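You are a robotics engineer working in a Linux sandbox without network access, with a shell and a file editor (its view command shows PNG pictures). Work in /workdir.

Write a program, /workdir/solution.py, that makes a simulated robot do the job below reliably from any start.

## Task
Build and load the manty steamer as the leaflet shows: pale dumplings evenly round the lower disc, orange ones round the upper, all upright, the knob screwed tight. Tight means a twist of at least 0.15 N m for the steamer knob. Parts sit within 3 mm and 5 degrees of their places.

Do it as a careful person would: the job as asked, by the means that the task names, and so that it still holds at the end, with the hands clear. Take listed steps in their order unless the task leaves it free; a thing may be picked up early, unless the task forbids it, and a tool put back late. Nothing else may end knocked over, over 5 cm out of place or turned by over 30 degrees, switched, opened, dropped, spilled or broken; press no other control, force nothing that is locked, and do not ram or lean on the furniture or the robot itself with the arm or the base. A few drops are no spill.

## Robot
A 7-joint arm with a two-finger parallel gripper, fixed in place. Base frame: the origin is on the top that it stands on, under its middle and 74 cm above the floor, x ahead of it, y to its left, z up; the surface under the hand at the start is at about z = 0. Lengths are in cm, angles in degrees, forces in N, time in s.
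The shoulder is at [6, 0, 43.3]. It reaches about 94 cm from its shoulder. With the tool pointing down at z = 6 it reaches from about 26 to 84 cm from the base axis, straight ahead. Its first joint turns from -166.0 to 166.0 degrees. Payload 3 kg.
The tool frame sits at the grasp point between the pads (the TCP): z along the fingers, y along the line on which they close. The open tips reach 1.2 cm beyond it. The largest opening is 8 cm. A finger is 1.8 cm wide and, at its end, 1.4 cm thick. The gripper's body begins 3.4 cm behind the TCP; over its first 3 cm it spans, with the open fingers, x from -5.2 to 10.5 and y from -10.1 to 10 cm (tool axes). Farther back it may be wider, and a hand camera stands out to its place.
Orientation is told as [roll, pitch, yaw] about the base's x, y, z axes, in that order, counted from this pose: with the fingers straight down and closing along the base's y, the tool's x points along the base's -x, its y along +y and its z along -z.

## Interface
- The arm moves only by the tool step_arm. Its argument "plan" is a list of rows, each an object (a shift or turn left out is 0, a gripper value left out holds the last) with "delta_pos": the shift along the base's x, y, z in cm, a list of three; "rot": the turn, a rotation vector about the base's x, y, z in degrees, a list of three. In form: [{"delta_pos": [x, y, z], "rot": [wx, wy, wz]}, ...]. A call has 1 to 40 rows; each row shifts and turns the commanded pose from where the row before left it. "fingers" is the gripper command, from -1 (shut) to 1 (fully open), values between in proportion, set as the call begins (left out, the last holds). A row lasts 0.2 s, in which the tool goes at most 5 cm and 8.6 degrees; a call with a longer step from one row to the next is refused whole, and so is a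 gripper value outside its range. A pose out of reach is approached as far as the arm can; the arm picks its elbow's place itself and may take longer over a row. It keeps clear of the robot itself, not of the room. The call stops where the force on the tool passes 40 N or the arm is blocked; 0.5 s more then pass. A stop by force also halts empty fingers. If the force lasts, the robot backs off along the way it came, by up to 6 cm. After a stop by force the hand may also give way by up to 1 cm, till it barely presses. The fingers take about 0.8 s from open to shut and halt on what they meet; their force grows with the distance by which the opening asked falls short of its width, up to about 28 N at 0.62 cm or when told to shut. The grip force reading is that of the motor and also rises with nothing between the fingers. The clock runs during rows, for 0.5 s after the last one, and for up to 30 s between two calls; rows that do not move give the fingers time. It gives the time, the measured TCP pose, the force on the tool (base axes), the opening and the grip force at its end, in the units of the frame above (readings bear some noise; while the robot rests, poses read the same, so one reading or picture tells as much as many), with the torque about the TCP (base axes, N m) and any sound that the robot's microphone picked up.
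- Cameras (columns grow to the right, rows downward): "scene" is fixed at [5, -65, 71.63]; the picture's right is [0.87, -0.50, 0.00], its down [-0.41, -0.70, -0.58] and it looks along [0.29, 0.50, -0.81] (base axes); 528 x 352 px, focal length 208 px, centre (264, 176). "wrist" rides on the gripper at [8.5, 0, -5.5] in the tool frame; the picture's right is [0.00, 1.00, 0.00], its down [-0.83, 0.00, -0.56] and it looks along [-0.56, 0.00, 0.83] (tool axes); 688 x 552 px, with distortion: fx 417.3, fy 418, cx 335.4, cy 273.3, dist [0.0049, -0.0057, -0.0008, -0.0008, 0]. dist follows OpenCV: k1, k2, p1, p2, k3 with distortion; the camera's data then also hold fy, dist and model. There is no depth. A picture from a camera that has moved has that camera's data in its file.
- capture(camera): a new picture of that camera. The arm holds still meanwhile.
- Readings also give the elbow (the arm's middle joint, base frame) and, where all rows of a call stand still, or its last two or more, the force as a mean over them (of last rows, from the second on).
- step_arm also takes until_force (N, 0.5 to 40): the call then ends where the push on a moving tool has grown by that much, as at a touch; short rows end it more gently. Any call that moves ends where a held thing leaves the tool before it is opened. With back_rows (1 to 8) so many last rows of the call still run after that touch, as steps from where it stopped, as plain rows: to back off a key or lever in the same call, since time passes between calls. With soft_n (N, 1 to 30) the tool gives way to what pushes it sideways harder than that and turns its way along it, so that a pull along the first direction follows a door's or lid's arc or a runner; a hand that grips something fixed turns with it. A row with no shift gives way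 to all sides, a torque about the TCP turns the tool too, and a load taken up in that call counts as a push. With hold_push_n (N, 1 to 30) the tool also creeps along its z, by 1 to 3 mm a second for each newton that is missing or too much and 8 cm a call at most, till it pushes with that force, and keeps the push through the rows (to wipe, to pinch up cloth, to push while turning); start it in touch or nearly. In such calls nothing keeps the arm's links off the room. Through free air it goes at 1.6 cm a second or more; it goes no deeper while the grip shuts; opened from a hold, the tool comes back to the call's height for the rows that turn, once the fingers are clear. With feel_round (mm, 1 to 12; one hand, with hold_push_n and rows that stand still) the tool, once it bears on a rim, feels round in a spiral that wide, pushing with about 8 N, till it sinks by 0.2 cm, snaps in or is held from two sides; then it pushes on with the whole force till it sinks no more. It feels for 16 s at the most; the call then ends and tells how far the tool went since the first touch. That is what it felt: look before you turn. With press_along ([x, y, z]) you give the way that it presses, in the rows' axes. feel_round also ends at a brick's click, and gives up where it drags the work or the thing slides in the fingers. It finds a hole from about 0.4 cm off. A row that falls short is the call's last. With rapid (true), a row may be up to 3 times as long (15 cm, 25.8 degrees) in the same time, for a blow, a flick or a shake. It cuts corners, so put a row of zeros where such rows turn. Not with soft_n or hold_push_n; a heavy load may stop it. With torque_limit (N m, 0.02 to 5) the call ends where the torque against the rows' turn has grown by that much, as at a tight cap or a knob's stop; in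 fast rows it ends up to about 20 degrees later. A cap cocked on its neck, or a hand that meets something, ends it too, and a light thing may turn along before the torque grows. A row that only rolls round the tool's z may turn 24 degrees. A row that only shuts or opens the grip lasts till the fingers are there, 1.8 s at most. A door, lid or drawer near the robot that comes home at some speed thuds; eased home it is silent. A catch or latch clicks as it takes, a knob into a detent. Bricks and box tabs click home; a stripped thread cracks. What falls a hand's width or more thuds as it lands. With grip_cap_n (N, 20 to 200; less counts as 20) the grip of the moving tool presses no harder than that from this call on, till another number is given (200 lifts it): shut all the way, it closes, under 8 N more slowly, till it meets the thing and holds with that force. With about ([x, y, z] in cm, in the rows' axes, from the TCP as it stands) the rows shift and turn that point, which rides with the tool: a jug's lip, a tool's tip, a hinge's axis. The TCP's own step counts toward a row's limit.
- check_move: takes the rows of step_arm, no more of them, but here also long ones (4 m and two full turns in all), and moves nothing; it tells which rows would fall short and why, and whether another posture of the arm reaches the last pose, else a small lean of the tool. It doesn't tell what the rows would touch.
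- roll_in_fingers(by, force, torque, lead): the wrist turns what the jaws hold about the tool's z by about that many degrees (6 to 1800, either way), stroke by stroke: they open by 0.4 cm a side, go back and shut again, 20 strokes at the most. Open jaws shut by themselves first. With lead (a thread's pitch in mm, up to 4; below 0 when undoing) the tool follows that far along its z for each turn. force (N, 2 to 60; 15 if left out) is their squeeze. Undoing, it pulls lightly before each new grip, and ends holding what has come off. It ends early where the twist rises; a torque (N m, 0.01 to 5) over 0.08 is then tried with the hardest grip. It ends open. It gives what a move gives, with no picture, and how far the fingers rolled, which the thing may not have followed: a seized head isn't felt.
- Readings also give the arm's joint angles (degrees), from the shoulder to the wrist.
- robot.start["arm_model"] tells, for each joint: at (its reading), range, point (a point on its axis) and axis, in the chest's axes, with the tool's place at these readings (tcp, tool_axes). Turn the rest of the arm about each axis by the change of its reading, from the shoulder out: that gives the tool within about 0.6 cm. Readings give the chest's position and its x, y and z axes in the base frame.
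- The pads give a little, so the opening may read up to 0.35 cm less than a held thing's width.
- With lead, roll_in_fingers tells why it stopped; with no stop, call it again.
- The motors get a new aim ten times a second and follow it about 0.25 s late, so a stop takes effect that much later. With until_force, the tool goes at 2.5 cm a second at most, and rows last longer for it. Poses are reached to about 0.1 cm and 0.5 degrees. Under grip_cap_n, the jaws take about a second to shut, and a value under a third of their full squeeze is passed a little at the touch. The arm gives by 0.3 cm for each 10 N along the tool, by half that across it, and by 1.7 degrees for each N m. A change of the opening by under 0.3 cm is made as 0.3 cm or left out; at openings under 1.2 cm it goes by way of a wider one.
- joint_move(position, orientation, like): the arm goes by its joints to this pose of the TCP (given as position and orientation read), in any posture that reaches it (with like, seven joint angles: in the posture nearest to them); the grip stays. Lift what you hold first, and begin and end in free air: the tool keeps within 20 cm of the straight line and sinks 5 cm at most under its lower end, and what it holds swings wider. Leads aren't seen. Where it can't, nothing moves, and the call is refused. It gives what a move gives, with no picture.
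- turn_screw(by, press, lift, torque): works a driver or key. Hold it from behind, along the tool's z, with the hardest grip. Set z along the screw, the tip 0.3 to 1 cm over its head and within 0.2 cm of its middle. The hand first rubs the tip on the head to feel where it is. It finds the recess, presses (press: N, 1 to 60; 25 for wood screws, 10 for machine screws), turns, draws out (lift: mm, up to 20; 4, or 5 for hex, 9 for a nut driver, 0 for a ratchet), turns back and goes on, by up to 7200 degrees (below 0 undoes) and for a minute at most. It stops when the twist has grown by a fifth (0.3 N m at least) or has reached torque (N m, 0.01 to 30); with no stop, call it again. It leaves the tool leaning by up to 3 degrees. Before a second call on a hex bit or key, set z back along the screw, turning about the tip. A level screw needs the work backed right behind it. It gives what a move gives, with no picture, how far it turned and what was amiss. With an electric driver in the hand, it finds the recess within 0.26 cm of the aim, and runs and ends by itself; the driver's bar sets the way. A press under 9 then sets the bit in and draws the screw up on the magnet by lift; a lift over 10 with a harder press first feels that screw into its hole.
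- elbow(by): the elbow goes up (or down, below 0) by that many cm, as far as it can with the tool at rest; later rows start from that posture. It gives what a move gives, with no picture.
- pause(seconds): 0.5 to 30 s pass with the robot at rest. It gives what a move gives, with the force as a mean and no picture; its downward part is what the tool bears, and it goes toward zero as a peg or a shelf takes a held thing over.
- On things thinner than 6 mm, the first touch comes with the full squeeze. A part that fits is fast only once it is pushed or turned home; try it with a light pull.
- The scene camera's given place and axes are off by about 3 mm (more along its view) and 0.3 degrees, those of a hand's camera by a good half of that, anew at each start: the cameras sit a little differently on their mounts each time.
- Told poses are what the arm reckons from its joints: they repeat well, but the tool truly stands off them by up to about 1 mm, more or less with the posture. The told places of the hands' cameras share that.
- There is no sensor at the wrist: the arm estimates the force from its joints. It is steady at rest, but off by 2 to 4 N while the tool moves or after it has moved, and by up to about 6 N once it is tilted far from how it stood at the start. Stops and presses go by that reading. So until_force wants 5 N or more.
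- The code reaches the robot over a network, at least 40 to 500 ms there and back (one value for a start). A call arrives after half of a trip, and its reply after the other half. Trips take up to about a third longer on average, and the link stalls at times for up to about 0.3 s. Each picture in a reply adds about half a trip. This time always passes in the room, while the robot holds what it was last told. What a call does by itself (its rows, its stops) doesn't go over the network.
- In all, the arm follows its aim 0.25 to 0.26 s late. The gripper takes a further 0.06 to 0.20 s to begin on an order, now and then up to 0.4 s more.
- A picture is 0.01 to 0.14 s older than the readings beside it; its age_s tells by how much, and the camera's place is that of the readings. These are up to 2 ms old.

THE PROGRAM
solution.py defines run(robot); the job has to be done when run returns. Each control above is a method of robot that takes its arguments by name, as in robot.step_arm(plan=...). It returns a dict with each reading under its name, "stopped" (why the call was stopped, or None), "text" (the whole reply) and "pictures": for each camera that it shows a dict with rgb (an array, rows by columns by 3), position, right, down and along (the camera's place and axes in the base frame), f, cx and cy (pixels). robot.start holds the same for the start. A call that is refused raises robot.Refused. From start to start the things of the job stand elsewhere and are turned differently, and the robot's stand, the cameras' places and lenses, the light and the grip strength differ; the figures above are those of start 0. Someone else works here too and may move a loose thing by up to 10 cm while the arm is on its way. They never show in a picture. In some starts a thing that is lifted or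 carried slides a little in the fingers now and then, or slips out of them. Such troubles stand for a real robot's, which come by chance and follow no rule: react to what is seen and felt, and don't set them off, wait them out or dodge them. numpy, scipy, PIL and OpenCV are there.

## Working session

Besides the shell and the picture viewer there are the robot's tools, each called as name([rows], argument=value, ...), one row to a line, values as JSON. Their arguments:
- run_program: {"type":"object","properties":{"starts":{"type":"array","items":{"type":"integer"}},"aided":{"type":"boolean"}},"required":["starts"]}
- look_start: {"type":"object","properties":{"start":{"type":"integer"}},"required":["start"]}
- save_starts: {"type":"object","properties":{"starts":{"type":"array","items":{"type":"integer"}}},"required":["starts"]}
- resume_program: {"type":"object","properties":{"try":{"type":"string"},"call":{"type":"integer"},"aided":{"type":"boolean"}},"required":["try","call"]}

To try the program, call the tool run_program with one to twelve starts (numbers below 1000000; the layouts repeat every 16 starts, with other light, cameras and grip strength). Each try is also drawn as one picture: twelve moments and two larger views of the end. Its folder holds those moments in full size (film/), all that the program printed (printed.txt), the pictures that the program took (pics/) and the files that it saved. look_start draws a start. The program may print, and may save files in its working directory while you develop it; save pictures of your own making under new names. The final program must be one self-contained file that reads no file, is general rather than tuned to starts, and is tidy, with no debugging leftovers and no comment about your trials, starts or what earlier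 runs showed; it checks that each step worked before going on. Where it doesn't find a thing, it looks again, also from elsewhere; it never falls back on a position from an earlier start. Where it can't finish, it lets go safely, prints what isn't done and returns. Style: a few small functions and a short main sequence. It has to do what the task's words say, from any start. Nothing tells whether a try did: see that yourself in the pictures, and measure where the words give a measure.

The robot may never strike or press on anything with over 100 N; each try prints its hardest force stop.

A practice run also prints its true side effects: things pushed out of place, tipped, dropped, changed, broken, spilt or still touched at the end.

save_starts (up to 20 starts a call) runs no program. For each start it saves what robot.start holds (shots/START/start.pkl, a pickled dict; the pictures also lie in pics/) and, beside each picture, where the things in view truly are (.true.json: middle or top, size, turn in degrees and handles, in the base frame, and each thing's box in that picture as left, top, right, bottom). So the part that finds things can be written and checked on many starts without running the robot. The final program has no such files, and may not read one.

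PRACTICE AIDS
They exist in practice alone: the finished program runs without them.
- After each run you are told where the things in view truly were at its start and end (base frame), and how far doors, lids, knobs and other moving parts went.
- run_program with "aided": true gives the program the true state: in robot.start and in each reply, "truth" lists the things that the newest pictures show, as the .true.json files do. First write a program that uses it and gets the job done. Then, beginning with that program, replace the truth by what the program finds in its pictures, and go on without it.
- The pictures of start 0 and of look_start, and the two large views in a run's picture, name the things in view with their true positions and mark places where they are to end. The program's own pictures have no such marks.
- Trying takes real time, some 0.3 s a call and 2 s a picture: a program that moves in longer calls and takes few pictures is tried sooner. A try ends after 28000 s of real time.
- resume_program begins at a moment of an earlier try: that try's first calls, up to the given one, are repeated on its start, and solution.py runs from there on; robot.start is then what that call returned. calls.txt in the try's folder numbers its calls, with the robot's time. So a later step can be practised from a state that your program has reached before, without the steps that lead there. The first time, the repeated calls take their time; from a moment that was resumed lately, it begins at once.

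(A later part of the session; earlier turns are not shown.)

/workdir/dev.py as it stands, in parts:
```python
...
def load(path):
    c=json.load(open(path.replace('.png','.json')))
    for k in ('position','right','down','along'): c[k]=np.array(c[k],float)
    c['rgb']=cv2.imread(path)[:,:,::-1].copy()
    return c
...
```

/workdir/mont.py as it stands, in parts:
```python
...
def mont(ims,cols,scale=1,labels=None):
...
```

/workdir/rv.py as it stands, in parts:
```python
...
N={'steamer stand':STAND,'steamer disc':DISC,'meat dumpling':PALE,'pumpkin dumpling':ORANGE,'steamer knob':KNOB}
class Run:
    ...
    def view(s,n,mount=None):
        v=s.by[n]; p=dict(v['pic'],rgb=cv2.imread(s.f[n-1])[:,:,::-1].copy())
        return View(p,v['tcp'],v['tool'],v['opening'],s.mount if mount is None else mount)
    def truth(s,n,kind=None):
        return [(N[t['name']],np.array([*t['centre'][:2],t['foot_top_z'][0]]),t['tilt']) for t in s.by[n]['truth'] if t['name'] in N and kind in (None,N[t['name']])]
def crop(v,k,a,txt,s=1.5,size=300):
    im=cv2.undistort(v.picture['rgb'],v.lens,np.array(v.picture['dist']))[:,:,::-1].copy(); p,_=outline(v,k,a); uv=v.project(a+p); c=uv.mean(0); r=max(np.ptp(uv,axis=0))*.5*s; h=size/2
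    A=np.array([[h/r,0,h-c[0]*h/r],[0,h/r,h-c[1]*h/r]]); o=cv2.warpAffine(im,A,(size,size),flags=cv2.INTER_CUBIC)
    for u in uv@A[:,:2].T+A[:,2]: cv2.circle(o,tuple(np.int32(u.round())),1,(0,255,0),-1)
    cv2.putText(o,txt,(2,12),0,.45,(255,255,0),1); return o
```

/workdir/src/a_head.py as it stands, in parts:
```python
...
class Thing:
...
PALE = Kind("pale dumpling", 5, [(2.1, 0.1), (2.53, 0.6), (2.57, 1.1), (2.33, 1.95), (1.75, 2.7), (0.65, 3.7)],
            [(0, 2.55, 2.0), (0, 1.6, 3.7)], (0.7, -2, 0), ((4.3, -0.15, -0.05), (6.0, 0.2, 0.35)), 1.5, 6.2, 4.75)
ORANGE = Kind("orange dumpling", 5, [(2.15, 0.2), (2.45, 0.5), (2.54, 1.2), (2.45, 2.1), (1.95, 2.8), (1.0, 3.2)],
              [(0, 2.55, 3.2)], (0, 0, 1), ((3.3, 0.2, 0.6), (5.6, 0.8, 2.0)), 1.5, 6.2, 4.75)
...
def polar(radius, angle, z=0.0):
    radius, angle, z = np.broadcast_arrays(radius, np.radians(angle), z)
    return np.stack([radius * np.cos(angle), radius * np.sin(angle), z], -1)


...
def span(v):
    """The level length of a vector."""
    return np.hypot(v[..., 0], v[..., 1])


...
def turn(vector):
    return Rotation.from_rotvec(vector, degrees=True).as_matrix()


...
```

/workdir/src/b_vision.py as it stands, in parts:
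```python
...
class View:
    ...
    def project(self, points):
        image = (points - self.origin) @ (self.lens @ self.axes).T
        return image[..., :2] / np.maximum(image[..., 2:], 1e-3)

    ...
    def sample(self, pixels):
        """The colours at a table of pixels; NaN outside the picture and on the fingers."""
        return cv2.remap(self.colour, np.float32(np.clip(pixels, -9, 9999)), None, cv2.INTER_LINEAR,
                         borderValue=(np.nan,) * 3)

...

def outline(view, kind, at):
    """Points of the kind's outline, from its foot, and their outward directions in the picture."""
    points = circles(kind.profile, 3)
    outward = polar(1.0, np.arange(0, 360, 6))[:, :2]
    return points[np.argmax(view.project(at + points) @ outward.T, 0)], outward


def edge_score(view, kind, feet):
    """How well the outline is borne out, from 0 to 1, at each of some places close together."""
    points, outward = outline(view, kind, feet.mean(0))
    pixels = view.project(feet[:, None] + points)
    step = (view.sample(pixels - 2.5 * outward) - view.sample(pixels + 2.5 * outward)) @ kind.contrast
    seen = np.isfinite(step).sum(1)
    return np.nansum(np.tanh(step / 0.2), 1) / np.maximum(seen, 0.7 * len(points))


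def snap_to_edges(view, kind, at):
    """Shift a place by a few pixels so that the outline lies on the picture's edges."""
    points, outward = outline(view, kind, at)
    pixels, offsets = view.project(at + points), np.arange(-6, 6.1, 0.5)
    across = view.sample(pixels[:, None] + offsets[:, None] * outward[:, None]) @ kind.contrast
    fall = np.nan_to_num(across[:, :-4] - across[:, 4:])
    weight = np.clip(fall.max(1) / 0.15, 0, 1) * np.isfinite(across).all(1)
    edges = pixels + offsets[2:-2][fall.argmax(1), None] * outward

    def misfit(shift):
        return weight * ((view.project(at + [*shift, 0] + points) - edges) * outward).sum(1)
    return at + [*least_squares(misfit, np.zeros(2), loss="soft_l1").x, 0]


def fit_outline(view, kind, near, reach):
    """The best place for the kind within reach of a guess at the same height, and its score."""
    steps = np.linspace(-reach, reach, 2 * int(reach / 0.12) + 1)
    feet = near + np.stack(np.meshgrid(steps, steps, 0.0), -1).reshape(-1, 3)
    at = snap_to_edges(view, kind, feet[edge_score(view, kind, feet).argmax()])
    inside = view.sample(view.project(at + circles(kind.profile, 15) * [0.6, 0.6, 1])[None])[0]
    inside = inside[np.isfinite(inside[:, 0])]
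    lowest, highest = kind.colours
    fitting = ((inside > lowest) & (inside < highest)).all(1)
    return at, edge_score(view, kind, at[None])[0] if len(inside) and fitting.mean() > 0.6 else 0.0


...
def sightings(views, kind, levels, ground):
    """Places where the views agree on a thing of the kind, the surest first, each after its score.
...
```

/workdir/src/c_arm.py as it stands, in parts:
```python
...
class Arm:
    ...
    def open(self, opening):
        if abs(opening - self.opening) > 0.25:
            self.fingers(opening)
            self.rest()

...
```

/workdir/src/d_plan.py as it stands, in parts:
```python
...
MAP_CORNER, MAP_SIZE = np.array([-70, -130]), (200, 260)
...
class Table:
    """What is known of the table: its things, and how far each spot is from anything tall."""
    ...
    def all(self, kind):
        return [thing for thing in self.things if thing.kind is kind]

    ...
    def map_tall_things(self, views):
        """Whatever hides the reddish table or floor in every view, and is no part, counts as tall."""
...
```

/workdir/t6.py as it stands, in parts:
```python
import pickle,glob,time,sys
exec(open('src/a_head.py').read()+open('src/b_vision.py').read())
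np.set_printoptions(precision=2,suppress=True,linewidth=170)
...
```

```bash
cd /workdir && cat rv.py t15.py t8.py mont.py; ls runs runs/017_start6 runs/017_start6/pics | head -120; cat shots/6/pics/*wrist.true.json | head -c 1500
```

```text
# load the views of a dev run
import pickle,glob,sys,time
exec(''.join(open(f).read() for f in sorted(glob.glob('src/[abcd]_*.py'))))
from mont import mont
np.set_printoptions(precision=2,suppress=True,linewidth=170)
N={'steamer stand':STAND,'steamer disc':DISC,'meat dumpling':PALE,'pumpkin dumpling':ORANGE,'steamer knob':KNOB}
class Run:
    def __init__(s,d):
        s.d=d; s.V=pickle.load(open(d+'/views.pkl','rb')); s.f=sorted(glob.glob(d+'/pics/*wrist.png'),key=lambda x:int(x.split('/')[-1].split('_')[0]))
        s.f=s.f[len(s.f)-s.V[-1]['n']:]; s.by={v['n']:v for v in s.V}; s.mount=s.V[-1]['mount']
    def view(s,n,mount=None):
        v=s.by[n]; p=dict(v['pic'],rgb=cv2.imread(s.f[n-1])[:,:,::-1].copy())
        return View(p,v['tcp'],v['tool'],v['opening'],s.mount if mount is None else mount)
    def truth(s,n,kind=None):
        return [(N[t['name']],np.array([*t['centre'][:2],t['foot_top_z'][0]]),t['tilt']) for t in s.by[n]['truth'] if t['name'] in N and kind in (None,N[t['name']])]
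def crop(v,k,a,txt,s=1.5,size=300):
    im=cv2.undistort(v.picture['rgb'],v.lens,np.array(v.picture['dist']))[:,:,::-1].copy(); p,_=outline(v,k,a); uv=v.project(a+p); c=uv.mean(0); r=max(np.ptp(uv,axis=0))*.5*s; h=size/2
    A=np.array([[h/r,0,h-c[0]*h/r],[0,h/r,h-c[1]*h/r]]); o=cv2.warpAffine(im,A,(size,size),flags=cv2.INTER_CUBIC)
    for u in uv@A[:,:2].T+A[:,2]: cv2.circle(o,tuple(np.int32(u.round())),1,(0,255,0),-1)
    cv2.putText(o,txt,(2,12),0,.45,(255,255,0),1); return o
from rv import *
R=Run(sys.argv[1]); V=[R.view(n,np.zeros(6)) for n in range(1,9)]
T=[]
for n in range(1,9):
    for k,p,_ in R.truth(n):
        if not any(span(p-q)<1 for _,q in T): T.append((k,p))
for k in N.values():
    F=sightings(V,k,1.2 if k in (PALE,ORANGE) else 0); tr=[p for kk,p in T if kk is k]
    print(k.name,[round(float(max([s for s,a in F if span(a-p)<1.5],default=0)),2) for p in tr],'false',sorted([round(float(s),2) for s,a in F if min(span(a-p) for p in tr)>2.5])[-3:])
import pickle,glob,time,sys,json
exec(''.join(open(f).read() for f in sorted(glob.glob('src/[abcd]_*.py'))))
np.set_printoptions(precision=1,suppress=True,linewidth=170)
N={'steamer stand':STAND,'steamer disc':DISC,'meat dumpling':PALE,'pumpkin dumpling':ORANGE,'steamer knob':KNOB}
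def desc(r):
    if r is None: return 'NONE'
    t=np.degrees(np.arcsin(r.take[2,0])); return f"t{t:.0f}h{wrap(bearing(r.take[:,1])-90):.0f}s{r.spin:.0f}l{r.level:.0f}"
if __name__=='__main__':
  for s in map(int,sys.argv[1:]):
    d=pickle.load(open(f'shots/{s}/start.pkl','rb')); model=Kinematics(d); t0=time.time()
    T=Table(); T.things=[Thing(N[t['name']],np.array([*t['centre'][:2],t['foot_top_z'][0]])) for t in json.load(open(f'shots/{s}/pics/000_scene.true.json'))['things'] if t['name'] in N]
    rod=T.all(STAND)[0].at; out=[]
    pale=np.mean([t.at for t in T.all(PALE)],0)
    discs=sorted(T.all(DISC),key=lambda t:span(t.at-pale))
    for disc,kind,z,tl in ((discs[0],PALE,2.2,[52,56]),(discs[1],ORANGE,7.8,[-20,-10,0,10,20,30,40,50])):
        r=plan_route(model,T,disc,rod+z*UP,tl,16); out.append('D:'+desc(r)); disc.at=rod+z*UP
        slots=list(rod+polar(RING,bearing(rod-model.shoulder)+72*np.arange(5),z+.6))
        ds=sorted(T.all(kind),key=lambda t:span(t.at-model.shoulder)); slots.sort(key=lambda p:-span(p-model.shoulder))
        for t,g in sorted(zip(ds,slots),key=lambda x:abs(span(x[0].at-model.shoulder)-50)):
            r=plan_route(model,T,t,g,[-30,-20,-10,0,10,20,30,37,44],max(6.8,z+2.4)); out.append(desc(r)); t.at=g
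    r=plan_route(model,T,T.all(KNOB)[0],rod+14.8*UP,[0],16); out.append('K:'+desc(r))
    print(s,' '.join(out),round(time.time()-t0))
import sys,cv2,numpy as np
# mont.py out cols scale [rot] files...
def mont(ims,cols,scale=1,labels=None):
    h=max(i.shape[0] for i in ims); w=max(i.shape[1] for i in ims)
    rows=(len(ims)+cols-1)//cols
    out=np.zeros((rows*h,cols*w,3),'uint8')
    for k,i in enumerate(ims):
        out[k//cols*h:k//cols*h+i.shape[0],k%cols*w:k%cols*w+i.shape[1]]=i
    out=cv2.resize(out,None,fx=scale,fy=scale,interpolation=cv2.INTER_CUBIC if scale>1 else cv2.INTER_AREA)
    if labels:
        for k,l in enumerate(labels):
            cv2.putText(out,l,(int(k%cols*w*scale)+3,int(k//cols*h*scale)+14),0,.5,(0,255,0),1)
    return out
if __name__=='__main__':
    a=sys.argv[1:]; out,cols,sc=a[0],int(a[1]),float(a[2]); f=a[3:]; rot=f[0]=='rot'
    if rot: f=f[1:]
    ims=[cv2.imread(x) for x in f]
    if rot: ims=[i[::-1,::-1] for i in ims]
    cv2.imwrite(out,mont(ims,cols,sc,[x.split('/')[-1] for x in f]))
runs:
002_start6
003_start6
004_start2
005_start2
006_start2
007_start0
007_start1
007_start10
007_start2
007_start3
007_start7
008_start6
009_start6
010_start6
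011_start7
012_start7
013_start2
013_start6
014_start6
015_start6
016_start6
017_start6

runs/017_start6:
calls.txt
film
film.png
pics
printed.txt
solution.py
views.pkl

runs/017_start6/pics:
000_scene.json
000_scene.png
000_wrist.json
000_wrist.png
003_wrist.json
003_wrist.png
006_wrist.json
006_wrist.png
008_wrist.json
008_wrist.png
010_wrist.json
010_wrist.png
013_wrist.json
013_wrist.png
015_wrist.json
015_wrist.png
017_wrist.json
017_wrist.png
020_wrist.json
020_wrist.png
022_wrist.json
022_wrist.png
025_wrist.json
025_wrist.png
027_wrist.json
027_wrist.png
029_wrist.json
029_wrist.png
032_wrist.json
032_wrist.png
034_wrist.json
034_wrist.png
036_wrist.json
036_wrist.png
039_wrist.json
039_wrist.png
041_wrist.json
041_wrist.png
043_wrist.json
043_wrist.png
047_wrist.json
047_wrist.png
053_wrist.json
053_wrist.png
058_wrist.json
058_wrist.png
063_wrist.json
063_wrist.png
068_wrist.json
068_wrist.png
076_wrist.json
076_wrist.png
080_wrist.json
080_wrist.png
090_wrist.json
090_wrist.png
094_wrist.json
094_wrist.png
099_wrist.json
099_wrist.png
107_wrist.json
107_wrist.png
115_wrist.json
115_wrist.png
118_wrist.json
118_wrist.png
130_wrist.json
130_wrist.png
139_wrist.json
139_wrist.png
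144_wrist.json
144_wrist.png
147_wrist.json
147_wrist.png
155_wrist.json
155_wrist.png
163_wrist.json
163_wrist.png
168_wrist.json
168_wrist.png
172_wrist.json
172_wrist.png
180_wrist.json
180_wrist.png
187_wrist.json
187_wrist.png
{"time_s": 0.0, "things": [{"name": "steamer stand", "centre": [56.6, -18.9, 7.4], "size": [16.0, 16.0, 14.8], "yaw": -59.0, "tilt": 0, "foot_top_z": [0.0, 14.8], "box": [-21, 153, 158, 333]}, {"name": "steamer disc", "centre": [38.9, 0.0, 2.8], "size": [20.0, 20.0, 5.6], "yaw": -74.0, "tilt": 0, "foot_top_z": [0.0, 5.6], "box": [95, -11, 391, 160]}, {"name": "meat dumpling", "centre": [20.2, -18.1, 3.1], "size": [5.1, 5.1, 3.7], "yaw": -49.0, "tilt": 0, "foot_top_z": [1.2, 4.9]}, {"name": "meat dumpling", "centre": [25.6, -24.8, 3.1], "size": [5.1, 5.1, 3.7], "yaw": 1.0, "tilt": 0, "foot_top_z": [1.2, 4.9]}, {"name": "meat dumpling", "centre": [31.5, -31.2, 3.1], "size": [5.1, 5.1, 3.7], "yaw": 51.0, "tilt": 0, "foot_top_z": [1.2, 4.9]}, {"name": "meat dumpling", "centre": [28.4, -16.8, 3.1], "size": [5.1, 5.1, 3.7], "yaw": 101.0, "tilt": 0, "foot_top_z": [1.2, 4.9]}, {"name": "meat dumpling", "centre": [34.0, -23.4, 3.1], "size": [5.1, 5.1, 3.7], "yaw": 151.0, "tilt": 0, "foot_top_z": [1.2, 4.9]}, {"name": "steamer disc", "centre": [81.2, -32.5, 2.8], "size": [20.0, 20.0, 5.6], "yaw": -49.0, "tilt": 0, "foot_top_z": [0.0, 5.6], "box": [-20, 350, 98, 457]}, {"name": "pumpkin dumpling", "centre": [57.2, -42.8, 2.8], "size": [5.1, 5.1, 3.2], "yaw": -59.0, "tilt": 0, "foot_top_z": [1.2, 4.4]}, {"name": "pumpkin dumpling", "centre": [61.5, -50.2, 2.8], "size": [5.1, 5.1, 3.2], "yaw": -9.0, "tilt": 0, "foot_top_z": [1.2, 4.4]}, {"name": "pumpkin dumpling", "centre": [66.3, -57.5,
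```

View /workdir/start0/pics/000_scene.png

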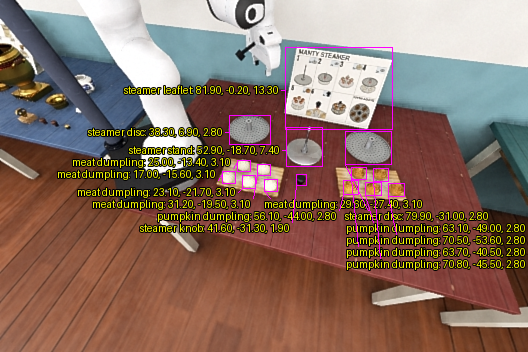

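```bash
cd /workdir && cat > t16.py <<'EOF'
from rv import *
import json
R=Run(sys.argv[1]); V=[R.view(n,np.zeros(6)) for n in range(1,int(sys.argv[2])+1)]
s=int(sys.argv[1].split('start')[1])%16
TT=json.load(open(f'shots/{s}/pics/000_scene.true.json'))['things']
T=Table(); T.things=[Thing(N[t['name']],np.array([*t['centre'][:2],t['foot_top_z'][0]])) for t in TT if t['name'] in N]
T.map_tall_things(V)
im=np.dstack([np.uint8(np.clip(T.room*8,0,255))]*3); im[T.room==0]=(0,0,255)
im=cv2.resize(im,None,fx=4,fy=4,interpolation=cv2.INTER_NEAREST)
def px(p): return tuple(np.int32((np.array(p[:2])-MAP_CORNER+.5)[::-1]*4))
for t in T.things: cv2.circle(im,px(t.at),int(max(t.kind.profile)[0]*4),(0,160,0),1)
for t in TT:
    if t['name'] not in N:
        print(t)
        c=np.array(t['centre']); Rm=turn([0,0,t['yaw']]); P=[c+Rm@[a*t['size'][0]/2,b*t['size'][1]/2,0] for a,b in((1,1),(1,-1),(-1,-1),(-1,1))]
        cv2.polylines(im,[np.int32([px(p) for p in P])],True,(255,0,0),1)
cv2.imwrite('v/room.png',im)
cv2.imwrite('v/surv.png',mont([v.picture['rgb'][::-1,::-1,::-1] for v in V[:9]],3,.6))
EOF
python3 t16.py runs/017_start6 18
```

```text
{'name': 'steamer leaflet', 'centre': [76.7, 2.8, 13.3], 'size': [42.0, 19.3, 26.5], 'yaw': -45.0, 'tilt': 0, 'foot_top_z': [0.0, 26.5], 'box': [208, 100, 306, 173]}
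{'name': 'meat dumpling board', 'centre': [28.4, -22.4, 0.6], 'size': [25.0, 14.0, 1.2], 'yaw': -49.0, 'tilt': 0, 'foot_top_z': [0.0, 1.2], 'box': [146, 232, 235, 284]}
```

View /workdir/v/room.png

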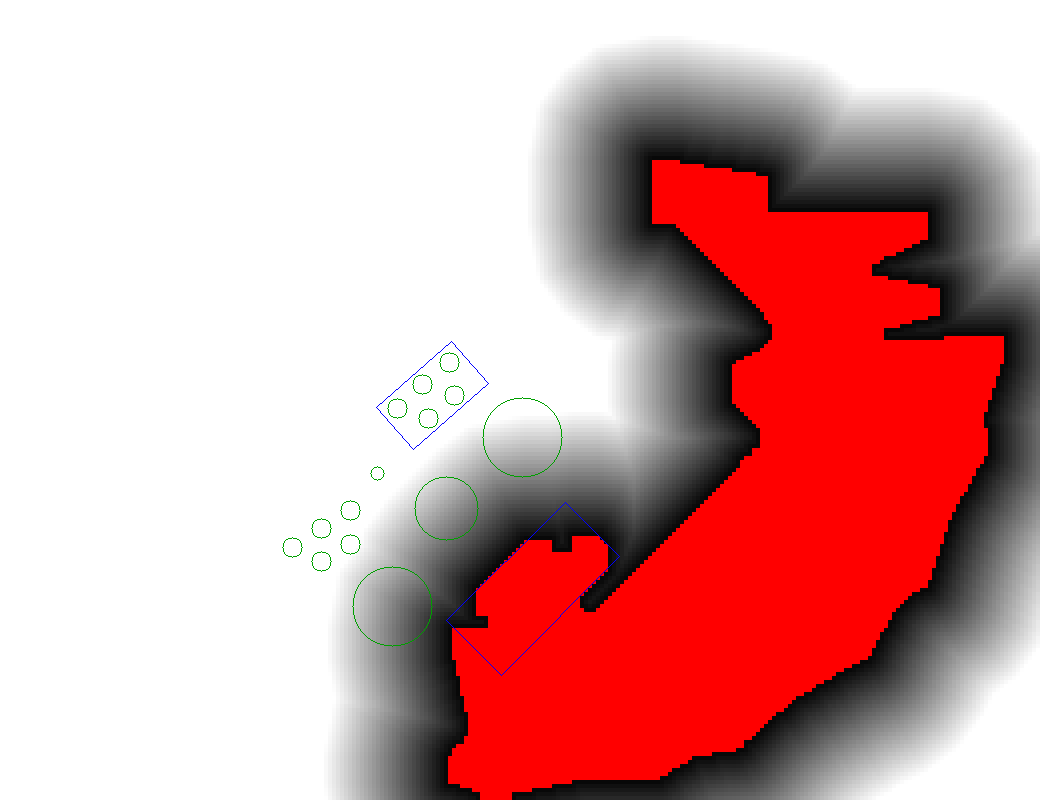

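View /workdir/v/surv.png

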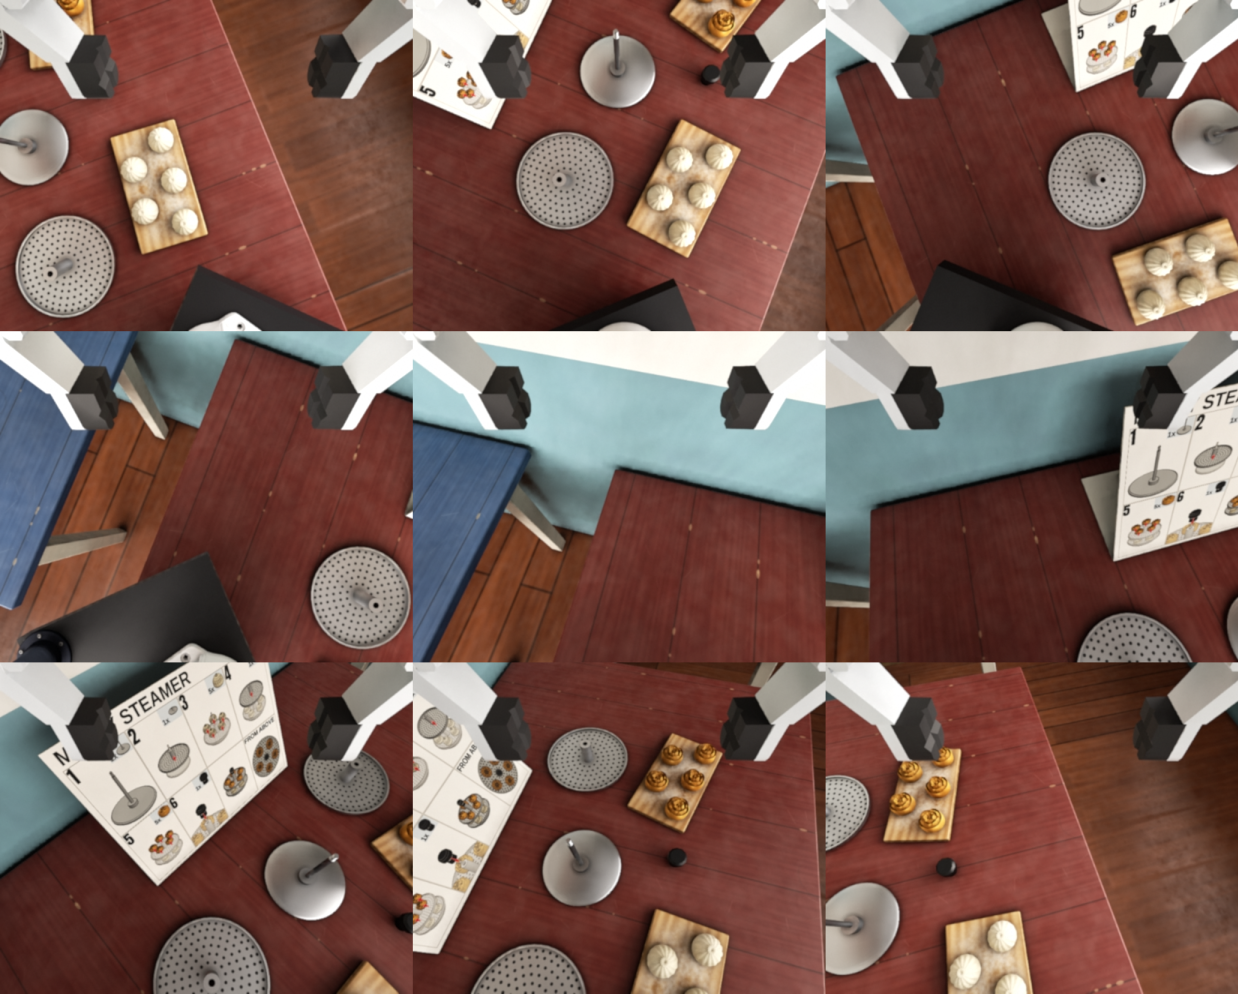

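```bash
cd /workdir && grep -n "seen\|CHEAT" runs/017_start6/printed.txt | cut -c1-150 | head -60; cat > t17.py <<'EOF'
from rv import *
R=Run('runs/017_start6')
ims=[]
for n in map(int,sys.argv[1:]):
    v=R.view(n); tcp=R.by[n]['tcp']; tool=R.by[n]['tool']
    k,p,_=min(R.truth(n,PALE),key=lambda t:np.linalg.norm(np.cross(t[1]-tcp,tool[:,2])))
    a,s=fit_outline(v,k,p,1.0)
    ims.append(crop(v,k,p,f'{n} s{s:.2f} e{span(a-p):.2f}',1.6,400))
cv2.imwrite('v/c.png',mont(ims,4))
EOF
python3 t17.py 30 31 34 35 38 39 42 43
```

```text
13:[56/23]   seen stand 0.961 [ 56.64 -18.79   0.  ] err [0.04 0.11 0.  ] [  0. -59.]
14:[62/24]   seen disc 1.0 [38.8   0.01  0.02] err [-0.1   0.01  0.02] [  0. -74.]
15:[65/25]   seen disc 1.0 [38.83 -0.02  0.03] err [-0.07 -0.02  0.03] [  0. -74.]
25:[88/29]   seen disc 1.0 [ 56.56 -18.82   2.19] err [-0.14 -0.02 -0.01] [   0. -103.]
27:[94/30]   seen pale dumpling 0.946 [ 31.37 -31.19   1.2 ] err [-0.13  0.01  0.  ] [ 0. 51.]
28:[97/31]   seen pale dumpling 0.776 [ 31.37 -31.15   1.2 ] err [-0.13  0.05  0.  ] [ 0. 51.]
33:[107/32]   seen disc 1.0 [ 56.59 -18.78   2.22] err [-0.11  0.02  0.02] [   0. -103.]
34:[115/33]   seen disc 1.0 [ 56.59 -18.8    2.22] err [-0.11  0.    0.02] [   0. -103.]
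35:[115/33]   seen pale dumpling 0.774 [ 50.56 -20.43   2.55] err [-0.14 -0.03  0.05] [ 0. -9.]
38:[119/34]   seen pale dumpling 0.42 [ 33.91 -23.47   1.2 ] err [-0.09 -0.07  0.  ] [  0. 151.]
39:[119/34] CHEAT
40:[119/34] CHEAT
41:[122/35]   seen pale dumpling 0.419 [ 34.05 -23.71   1.2 ] err [ 0.05 -0.31  0.  ] [  0. 151.]
42:[122/35] CHEAT
43:[122/35] CHEAT
48:[129/36]   seen disc 1.0 [ 56.65 -18.87   2.25] err [-0.05 -0.07  0.05] [   0. -103.]
49:[137/37]   seen disc 1.0 [ 56.64 -18.88   2.22] err [-0.06 -0.08  0.02] [   0. -103.]
50:[137/37]   seen pale dumpling 0.811 [ 53.2  -13.75   2.55] err [-0.1  -0.05  0.05] [   0. -171.]
53:[141/38]   seen pale dumpling 0.877 [ 25.53 -24.79   1.2 ] err [-0.07  0.01  0.  ] [0. 1.]
54:[144/39]   seen pale dumpling 0.676 [ 25.49 -24.76   1.2 ] err [-0.11  0.04  0.  ] [0. 1.]
59:[152/40]   seen disc 1.0 [ 56.54 -18.79   2.21] err [-0.16  0.01  0.01] [   0. -103.]
60:[158/41]   seen disc 1.0 [ 56.54 -18.8    2.2 ] err [-0.16  0.   -0.  ] [   0. -103.]
61:[158/41]   seen pale dumpling 0.664 [ 56.2  -25.05   2.55] err [-0.2  -0.05  0.05] [  0. -15.]
65:[162/42]   seen pale dumpling 0.947 [ 20.12 -18.1    1.2 ] err [-0.08 -0.    0.  ] [  0. -49.]
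66:[165/43]   seen pale dumpling 0.227 [ 19.41 -18.06   1.2 ] err [-0.79  0.04  0.  ] [  0. -49.]
67:[165/43] CHEAT
68:[165/43] CHEAT
73:[175/44]   seen disc 1.0 [ 56.52 -18.85   2.21] err [-0.18 -0.05  0.01] [   0. -103.]
74:[183/45]   seen disc 1.0 [ 56.5  -18.88   2.19] err [-0.2  -0.08 -0.01] [   0. -103.]
75:[183/45]   seen pale dumpling 0.713 [ 62.11 -21.05   2.55] err [-0.09 -0.05  0.05] [  0. -34.]
79:[187/46]   seen pale dumpling 0.929 [ 28.27 -16.73   1.2 ] err [-0.13  0.07  0.  ] [  0. 101.]
80:[190/47]   seen pale dumpling 0.666 [ 28.28 -16.71   1.2 ] err [-0.12  0.09  0.  ] [  0. 101.]
88:[213/48]   seen disc 1.0 [ 56.55 -18.87   2.14] err [-0.15 -0.07 -0.06] [   0. -103.]
100:[253/67]   seen disc 1.0 [ 56.55 -18.85   2.17] err [-0.15 -0.05 -0.03] [   0. -103.]
```

View /workdir/v/c.png

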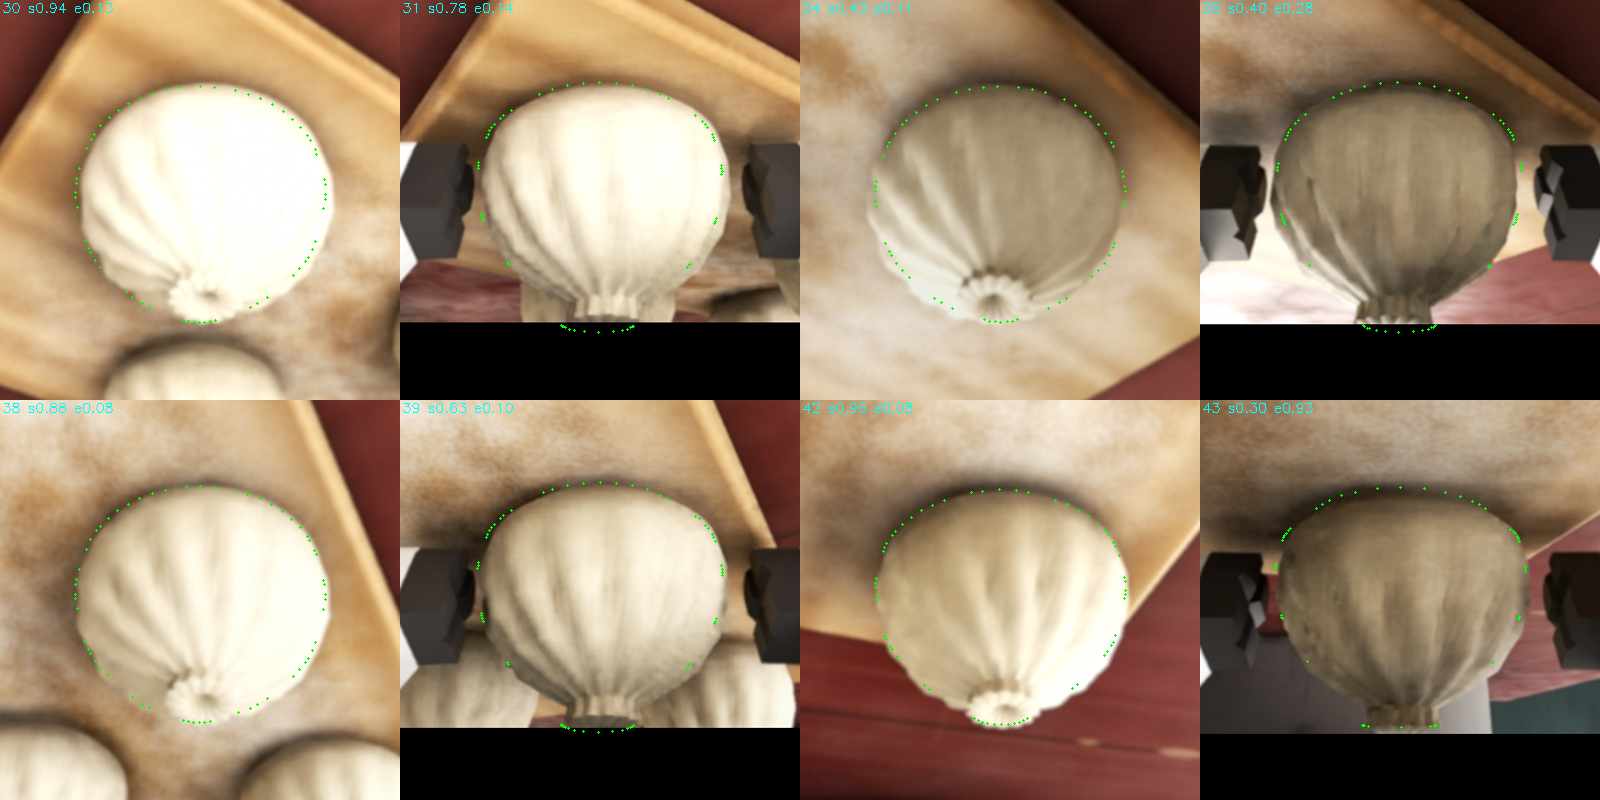

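```bash
cd /workdir && ls runs/*/views.pkl; cat > t18.py <<'EOF'
from rv import *
import os
def cases(dirs,kinds,maxd=30):
    for d in dirs:
        R=Run(d)
        for n in R.by:
            tr=[(k,p) for k,p,t in R.truth(n) if k in kinds and t<3]
            if not tr or R.by[n]['tcp'][2]>31: continue
            v=R.view(n)
            for k,p in tr:
                if np.linalg.norm(v.origin-p)>maxd: continue
                if k in (PALE,ORANGE) and p[2]>2: p=p+[0,0,.05]
                pts,_=outline(v,k,p); f=np.isfinite(v.sample(v.project(p+pts)[None])[0,:,0]).mean()
                if f>.7 and (p-v.origin)@v.axes[2]>3: yield d,n,v,k,p,R
W=np.array([1,3,2.])
def es_unsigned(view,kind,feet,eps=.1,h=2.0,mix=0):
    points,outward=outline(view,kind,feet.mean(0)); px=view.project(feet[:,None]+points); along=outward[:,::-1]*[1,-1]
    a,t=[(view.sample(px-h*d)-view.sample(px+h*d)) for d in (outward,along)]
    A,T=((a*W)**2).sum(-1),((t*W)**2).sum(-1)
    s=(A-T)/(A+T+eps**2)
    if mix: s=(1-mix)*s+mix*np.tanh(a@kind.contrast/.2)
    seen=np.isfinite(s).sum(1)
    return np.nansum(s,1)/np.maximum(seen,.7*len(points))
def snap_u(view,kind,at):
    points,outward=outline(view,kind,at)
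    pixels,offsets=view.project(at+points),np.arange(-6,6.1,.5)
    across=view.sample(pixels[:,None]+offsets[:,None]*outward[:,None])*W
    fall=np.nan_to_num(np.linalg.norm(across[:,:-4]-across[:,4:],axis=-1))
    weight=np.clip(fall.max(1)/.15,0,1)*np.isfinite(across).all((1,2))
    edges=pixels+offsets[2:-2][fall.argmax(1),None]*outward
    f=lambda s: weight*((view.project(at+[*s,0]+points)-edges)*outward).sum(1)
    return at+[*least_squares(f,np.zeros(2),loss='soft_l1').x,0]
def fit(view,kind,near,reach,es,snap):
    steps=np.linspace(-reach,reach,2*int(reach/.1)+1)
    feet=near+np.stack(np.meshgrid(steps,steps,0.),-1).reshape(-1,3)
    at=snap(view,kind,feet[es(view,kind,feet).argmax()])
    return at,es(view,kind,at[None])[0]
from functools import partial as P
VAR={'signed':(edge_score,snap_to_edges),'u.1':(es_unsigned,snap_u),'u.2':(P(es_unsigned,eps=.2),snap_u),'u.15h3':(P(es_unsigned,eps=.15,h=3),snap_u),'mix.3':(P(es_unsigned,eps=.12,h=2.5,mix=.3),snap_u)}
if __name__=='__main__':
  rng=np.random.default_rng(0); out={k:[] for k in VAR}; neg={k:[] for k in VAR}; tag=[]
  for d,n,v,k,p,R in cases(sys.argv[2:],[N[x] for x in N if N[x].name.startswith(sys.argv[1])]):
    g=p+[*rng.uniform(-.8,.8,2),0]; tag.append((d[5:],n,np.linalg.norm(v.origin-p)))
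    others=[q for _,q,_ in R.truth(n,k)]
    far=[q for q in (p+polar(rng.uniform(3,7),rng.uniform(0,360)) for _ in range(8)) if min(span(q-o) for o in others)>3.2][:2]
    for name,(es,sn) in VAR.items():
        a,s=fit(v,k,g,1.5,es,sn); out[name].append((s,*(a-p)[:2],np.linalg.norm(v.origin-p)))
        neg[name]+=[fit(v,k,q,1.5,es,sn)[1] for q in far]
  for name,o in out.items():
    o=np.array(o); e=span(o[:,1:3]-np.median(o[:,1:3],0))
    for lab,m in (('grip',o[:,3]<12),('near',(o[:,3]>=12))):
        print(name,lab,m.sum(),'score pct0,5,50',np.percentile(o[m,0],[0,5,50]),'err 50,90,100',np.percentile(e[m],[50,90,100]),'bad',(e[m]>.3).sum())
    print('     neg 50,95,100',np.percentile(neg[name],[50,95,100]),[(tag[i][:2],round(e[i],2),round(o[i,0],2)) for i in np.argsort(-e)[:4]])
EOF
python3 t18.py pale runs/013_start2 runs/013_start6 runs/014_start6 runs/015_start6 runs/016_start6 runs/017_start6
```

```text
runs/008_start6/views.pkl
runs/009_start6/views.pkl
runs/010_start6/views.pkl
runs/011_start7/views.pkl
runs/012_start7/views.pkl
runs/013_start2/views.pkl
runs/013_start6/views.pkl
runs/014_start6/views.pkl
runs/015_start6/views.pkl
runs/016_start6/views.pkl
runs/017_start6/views.pkl
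signed grip 1 score pct0,5,50 [0.31 0.31 0.31] err 50,90,100 [0.24 0.24 0.24] bad 0
signed near 53 score pct0,5,50 [0.03 0.06 0.42] err 50,90,100 [0.33 1.88 2.56] bad 27
     neg 50,95,100 [0.25 0.44 0.76] [(('013_start2', 22), np.float64(2.56), np.float64(0.03)), (('013_start6', 21), np.float64(2.32), np.float64(0.23)), (('013_start2', 21), np.float64(2.16), np.float64(0.09)), (('013_start6', 21), np.float64(2.11), np.float64(0.25))]
u.1 grip 1 score pct0,5,50 [0.55 0.55 0.55] err 50,90,100 [0.12 0.12 0.12] bad 0
u.1 near 53 score pct0,5,50 [0.02 0.04 0.56] err 50,90,100 [0.22 2.   3.1 ] bad 24
     neg 50,95,100 [0.2  0.39 0.53] [(('013_start6', 23), np.float64(3.1), np.float64(0.29)), (('013_start2', 22), np.float64(2.83), np.float64(0.14)), (('013_start2', 22), np.float64(2.66), np.float64(0.1)), (('013_start2', 21), np.float64(2.57), np.float64(0.1))]
u.2 grip 1 score pct0,5,50 [0.45 0.45 0.45] err 50,90,100 [0.05 0.05 0.05] bad 0
u.2 near 53 score pct0,5,50 [0.   0.03 0.44] err 50,90,100 [0.21 1.87 3.1 ] bad 25
     neg 50,95,100 [0.16 0.31 0.51] [(('013_start6', 23), np.float64(3.1), np.float64(0.23)), (('013_start2', 22), np.float64(2.84), np.float64(0.12)), (('013_start2', 22), np.float64(2.66), np.float64(0.07)), (('013_start2', 21), np.float64(2.58), np.float64(0.06))]
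u.15h3 grip 1 score pct0,5,50 [0.61 0.61 0.61] err 50,90,100 [0.02 0.02 0.02] bad 0
u.15h3 near 53 score pct0,5,50 [0.02 0.05 0.51] err 50,90,100 [0.22 2.16 3.09] bad 25
     neg 50,95,100 [0.2  0.38 0.55] [(('013_start6', 23), np.float64(3.09), np.float64(0.3)), (('013_start2', 22), np.float64(2.82), np.float64(0.13)), (('013_start2', 22), np.float64(2.71), np.float64(0.09)), (('013_start2', 21), np.float64(2.57), np.float64(0.09))]
mix.3 grip 1 score pct0,5,50 [0.42 0.42 0.42] err 50,90,100 [0.11 0.11 0.11] bad 0
mix.3 near 53 score pct0,5,50 [0.03 0.05 0.49] err 50,90,100 [0.22 1.94 3.09] bad 25
     neg 50,95,100 [0.18 0.34 0.62] [(('013_start6', 23), np.float64(3.09), np.float64(0.15)), (('013_start2', 22), np.float64(2.78), np.float64(0.11)), (('013_start2', 22), np.float64(2.65), np.float64(0.07)), (('013_start2', 21), np.float64(2.22), np.float64(0.06))]
```

```bash
cd /workdir && cat > t19.py <<'EOF'
from t18 import *
ims=[]
for d,n,v,k,p,R in cases(sys.argv[1:],[PALE]):
    a,s=fit(v,k,p,1.5,*VAR['u.15h3'])
    if span(a-p)>.4: ims.append(crop(v,k,p,f'{d[5:]} {n} s{s:.2f} e{span(a-p):.2f}',2,200))
cv2.imwrite('v/c.png',mont(ims[:28],7))
EOF
python3 t19.py runs/013_start2 runs/013_start6 runs/014_start6 runs/015_start6 runs/016_start6 runs/017_start6
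```

```text
(no output)
```

View /workdir/v/c.png

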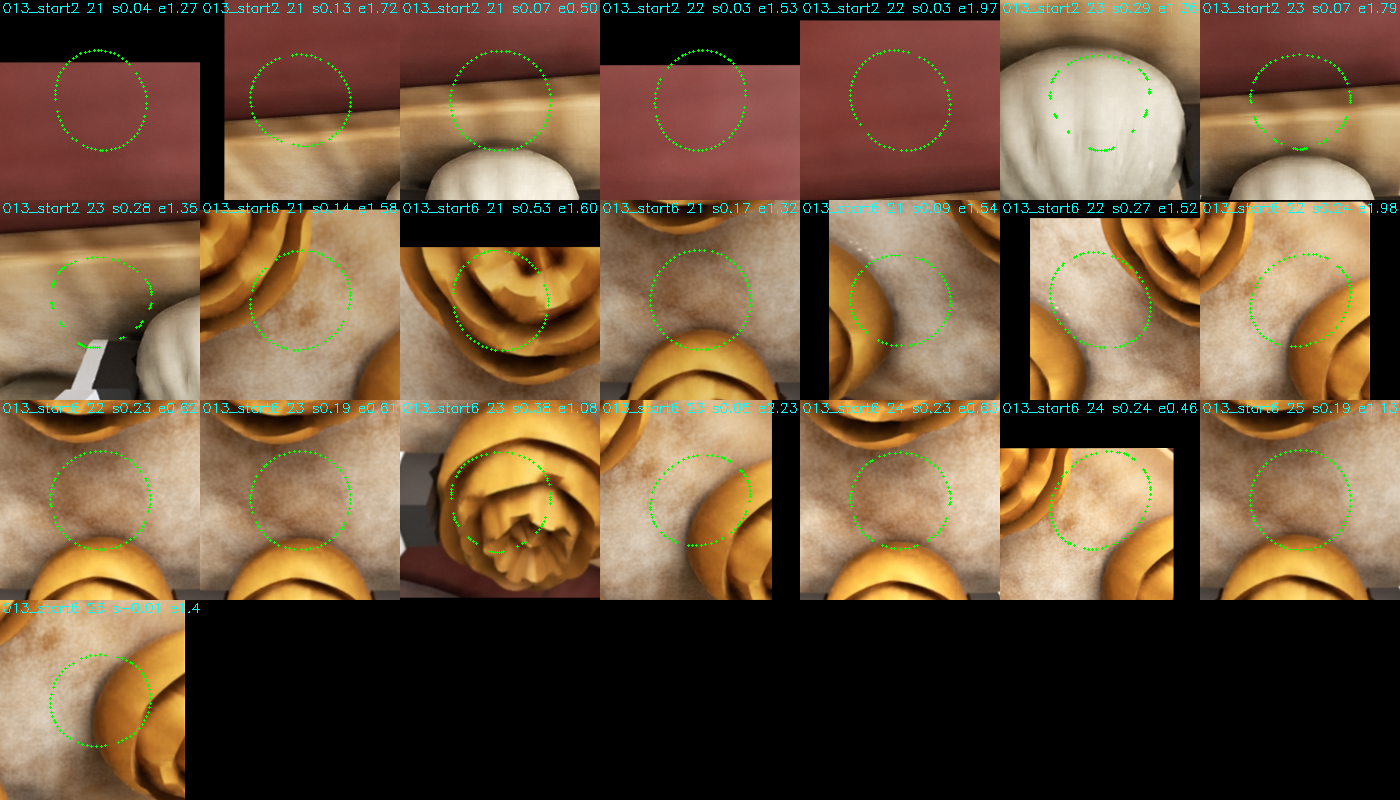

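```bash
cd /workdir && sed -i 's/if f>.7 and/if f>.55 and/; s/o\[:,3\]<12/o[:,3]<13/; s/o\[:,3\]>=12/o[:,3]>=13/; s/round(e\[i\],2),round(o\[i,0\],2)/round(float(e[i]),2),round(float(o[i,0]),2)/' t18.py && python3 t18.py pale runs/014_start6 runs/015_start6 runs/016_start6 runs/017_start6
```

```text
signed grip 6 score pct0,5,50 [0.39 0.4  0.65] err 50,90,100 [0.11 0.72 1.09] bad 2
signed near 34 score pct0,5,50 [0.21 0.33 0.75] err 50,90,100 [0.12 0.41 2.41] bad 6
     neg 50,95,100 [0.2  0.43 0.55] [(('017_start6', 44), 2.41, 0.21), (('017_start6', 45), 1.66, 0.63), (('017_start6', 43), 1.09, 0.39), (('017_start6', 36), 0.49, 0.44)]
u.1 grip 6 score pct0,5,50 [0.56 0.56 0.64] err 50,90,100 [0.06 0.13 0.16] bad 0
u.1 near 34 score pct0,5,50 [0.07 0.43 0.78] err 50,90,100 [0.08 0.18 1.53] bad 2
     neg 50,95,100 [0.17 0.35 0.4 ] [(('017_start6', 44), 1.53, 0.07), (('017_start6', 45), 0.32, 0.47), (('017_start6', 30), 0.25, 0.89), (('017_start6', 38), 0.18, 0.91)]
u.2 grip 6 score pct0,5,50 [0.47 0.47 0.55] err 50,90,100 [0.05 0.1  0.14] bad 0
u.2 near 34 score pct0,5,50 [0.03 0.38 0.65] err 50,90,100 [0.08 0.18 1.03] bad 2
     neg 50,95,100 [0.14 0.29 0.33] [(('017_start6', 44), 1.03, 0.03), (('017_start6', 45), 0.32, 0.4), (('017_start6', 30), 0.26, 0.82), (('017_start6', 38), 0.18, 0.82)]
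u.15h3 grip 6 score pct0,5,50 [0.51 0.51 0.63] err 50,90,100 [0.09 0.14 0.16] bad 0
u.15h3 near 34 score pct0,5,50 [0.07 0.33 0.74] err 50,90,100 [0.09 0.2  1.71] bad 2
     neg 50,95,100 [0.17 0.34 0.4 ] [(('017_start6', 44), 1.71, 0.07), (('017_start6', 45), 0.35, 0.42), (('017_start6', 30), 0.25, 0.86), (('014_start6', 28), 0.2, 0.88)]
mix.3 grip 6 score pct0,5,50 [0.42 0.42 0.62] err 50,90,100 [0.08 0.14 0.16] bad 0
mix.3 near 34 score pct0,5,50 [0.06 0.33 0.71] err 50,90,100 [0.1  0.25 2.29] bad 3
     neg 50,95,100 [0.14 0.31 0.42] [(('017_start6', 44), 2.29, 0.06), (('017_start6', 36), 0.33, 0.35), (('017_start6', 45), 0.33, 0.37), (('017_start6', 30), 0.25, 0.89)]
```

```bash
cd /workdir && python3 - <<'EOF'
import re
p='src/b_vision.py'; s=open(p).read()
a=s.index('def edge_score'); b=s.index('def fit_outline')
s=s[:a]+'''def edge_score(view, kind, feet):
    """How well the outline is borne out, up to 1, at each of some places close together."""
    points, outward = outline(view, kind, feet.mean(0))
    pixels = view.project(feet[:, None] + points)
    across, along = (colour_gap(view.sample(pixels - step), view.sample(pixels + step)) ** 2
                     for step in (2 * outward, 2 * outward[:, ::-1] * [1, -1]))
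    seen = np.isfinite(across + along).sum(1)
    return np.nansum((across - along) / (across + along + 0.01), 1) / np.maximum(seen, 0.7 * len(points))


def snap_to_edges(view, kind, at):
    """Shift a place by a few pixels so that the outline lies on the picture's edges."""
    points, outward = outline(view, kind, at)
    pixels, offsets = view.project(at + points), np.arange(-6, 6.1, 0.5)
    colours = view.sample(pixels[:, None] + offsets[:, None] * outward[:, None])
    gap = np.nan_to_num(colour_gap(colours[:, :-4], colours[:, 4:]))
    weight = np.clip(gap.max(1) / 0.15, 0, 1) * np.isfinite(colours).all((1, 2))
    edges = pixels + offsets[2:-2][gap.argmax(1), None] * outward

    def misfit(shift):
        return weight * ((view.project(at + [*shift, 0] + points) - edges) * outward).sum(1)
    return at + [*least_squares(misfit, np.zeros(2), loss="soft_l1").x, 0]


'''+s[b:]
s=s.replace('''def outline(view, kind, at):''','''def colour_gap(first, second):
    return np.linalg.norm((first - second) * [1, 3, 2], axis=-1)


def outline(view, kind, at):''')
open('/tmp/b_new.py','w').write(s)
EOF
cat > t15.py <<'EOF'
from rv import *
if sys.argv[1]=='new': exec(open('/tmp/b_new.py').read())
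for d in sys.argv[2:]:
  R=Run(d); ns=[n for n in range(1,20) if n in R.by and R.by[n]['tcp'][2]>40][:12]; V=[R.view(n,np.zeros(6)) for n in ns]
  T=[]
  for n in ns:
    for k,p,_ in R.truth(n):
        if not any(span(p-q)<1 for _,q in T): T.append((k,p))
  print(d,len(V))
  for k in N.values():
    lv=1.2 if k in (PALE,ORANGE) else 0
    F=sightings(V,k,[lv],lambda v,s:lv); tr=[p for kk,p in T if kk is k]
    print('  ',k.name,[round(float(max([s for s,a in F if span(a-p)<1.5],default=0)),2) for p in tr],'err',[round(float(min([span(a-p) for s,a in F],default=9)),1) for p in tr],'false',sorted([round(float(s),2) for s,a in F if min(span(a-p) for p in tr)>2.5])[-3:])
EOF
for m in old new; do echo == $m; python3 t15.py $m runs/011_start7 runs/012_start7 runs/014_start6 runs/017_start6; done
```

```text
== old
runs/011_start7 8
   stand [0.0] err [9.0] false []
   disc [0.0, 0.0] err [9.0, 9.0] false []
   pale dumpling [0.0, 0.0, 0.0, 0.0, 0.0] err [9.0, 9.0, 9.0, 9.0, 9.0] false []
   orange dumpling [0.0, 0.0, 0.0, 0.0, 0.0] err [9.0, 9.0, 9.0, 9.0, 9.0] false []
   knob [0.0] err [38.7] false [0.61, 0.62, 0.62]
runs/012_start7 8
   stand [0.0] err [9.0] false []
   disc [0.0, 0.0] err [9.0, 9.0] false []
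   pale dumpling [0.0, 0.0, 0.0, 0.0, 0.0] err [9.0, 9.0, 9.0, 9.0, 9.0] false []
   orange dumpling [0.0, 0.0, 0.0, 0.0, 0.0] err [9.0, 9.0, 9.0, 9.0, 9.0] false []
   knob [0.0] err [100.8] false [0.59]
runs/014_start6 12
   stand [0.95] err [0.3] false []
   disc [0.96, 0.95] err [0.2, 0.1] false []
   pale dumpling [0.86, 0.93, 0.92, 0.96, 0.93] err [0.3, 0.2, 0.1, 0.2, 0.2] false [0.63, 0.65, 0.81]
   orange dumpling [0.93, 0.96, 0.92, 0.95, 0.0] err [0.1, 0.2, 0.2, 0.1, 8.3] false []
   knob [0.96] err [0.2] false []
runs/017_start6 12
   stand [0.95] err [0.2] false []
   disc [0.96, 0.95] err [0.2, 0.1] false []
   pale dumpling [0.88, 0.92, 0.93, 0.96, 0.93] err [0.3, 0.2, 0.1, 0.2, 0.2] false [0.64, 0.66, 0.82]
   orange dumpling [0.93, 0.96, 0.0, 0.95, 0.93] err [0.2, 0.2, 8.1, 0.2, 0.1] false []
   knob [0.96] err [0.2] false []
== new
runs/011_start7 8
   stand [0.0] err [9.0] false []
   disc [0.0, 0.0] err [9.0, 9.0] false []
   pale dumpling [0.0, 0.0, 0.0, 0.0, 0.0] err [9.0, 9.0, 9.0, 9.0, 9.0] false []
   orange dumpling [0.0, 0.0, 0.0, 0.0, 0.0] err [9.0, 9.0, 9.0, 9.0, 9.0] false []
   knob [0.0] err [9.0] false []
runs/012_start7 8
   stand [0.0] err [9.0] false []
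   disc [0.0, 0.0] err [9.0, 9.0] false []
   pale dumpling [0.0, 0.0, 0.0, 0.0, 0.0] err [9.0, 9.0, 9.0, 9.0, 9.0] false []
   orange dumpling [0.0, 0.0, 0.0, 0.0, 0.0] err [9.0, 9.0, 9.0, 9.0, 9.0] false []
   knob [0.0] err [9.0] false []
runs/014_start6 12
   stand [0.95] err [0.2] false []
   disc [0.97, 0.94] err [0.2, 0.1] false []
   pale dumpling [0.81, 0.83, 0.85, 0.88, 0.86] err [0.2, 0.2, 0.2, 0.2, 0.2] false []
   orange dumpling [0.86, 0.84, 0.83, 0.84, 0.0] err [0.3, 0.2, 0.2, 0.2, 8.2] false []
   knob [0.93] err [0.2] false []
runs/017_start6 12
   stand [0.95] err [0.2] false []
   disc [0.97, 0.94] err [0.1, 0.1] false []
   pale dumpling [0.81, 0.84, 0.86, 0.88, 0.84] err [0.3, 0.2, 0.1, 0.2, 0.2] false []
   orange dumpling [0.86, 0.87, 0.0, 0.85, 0.79] err [0.2, 0.2, 8.3, 0.1, 0.1] false []
   knob [0.92] err [0.1] false []
```

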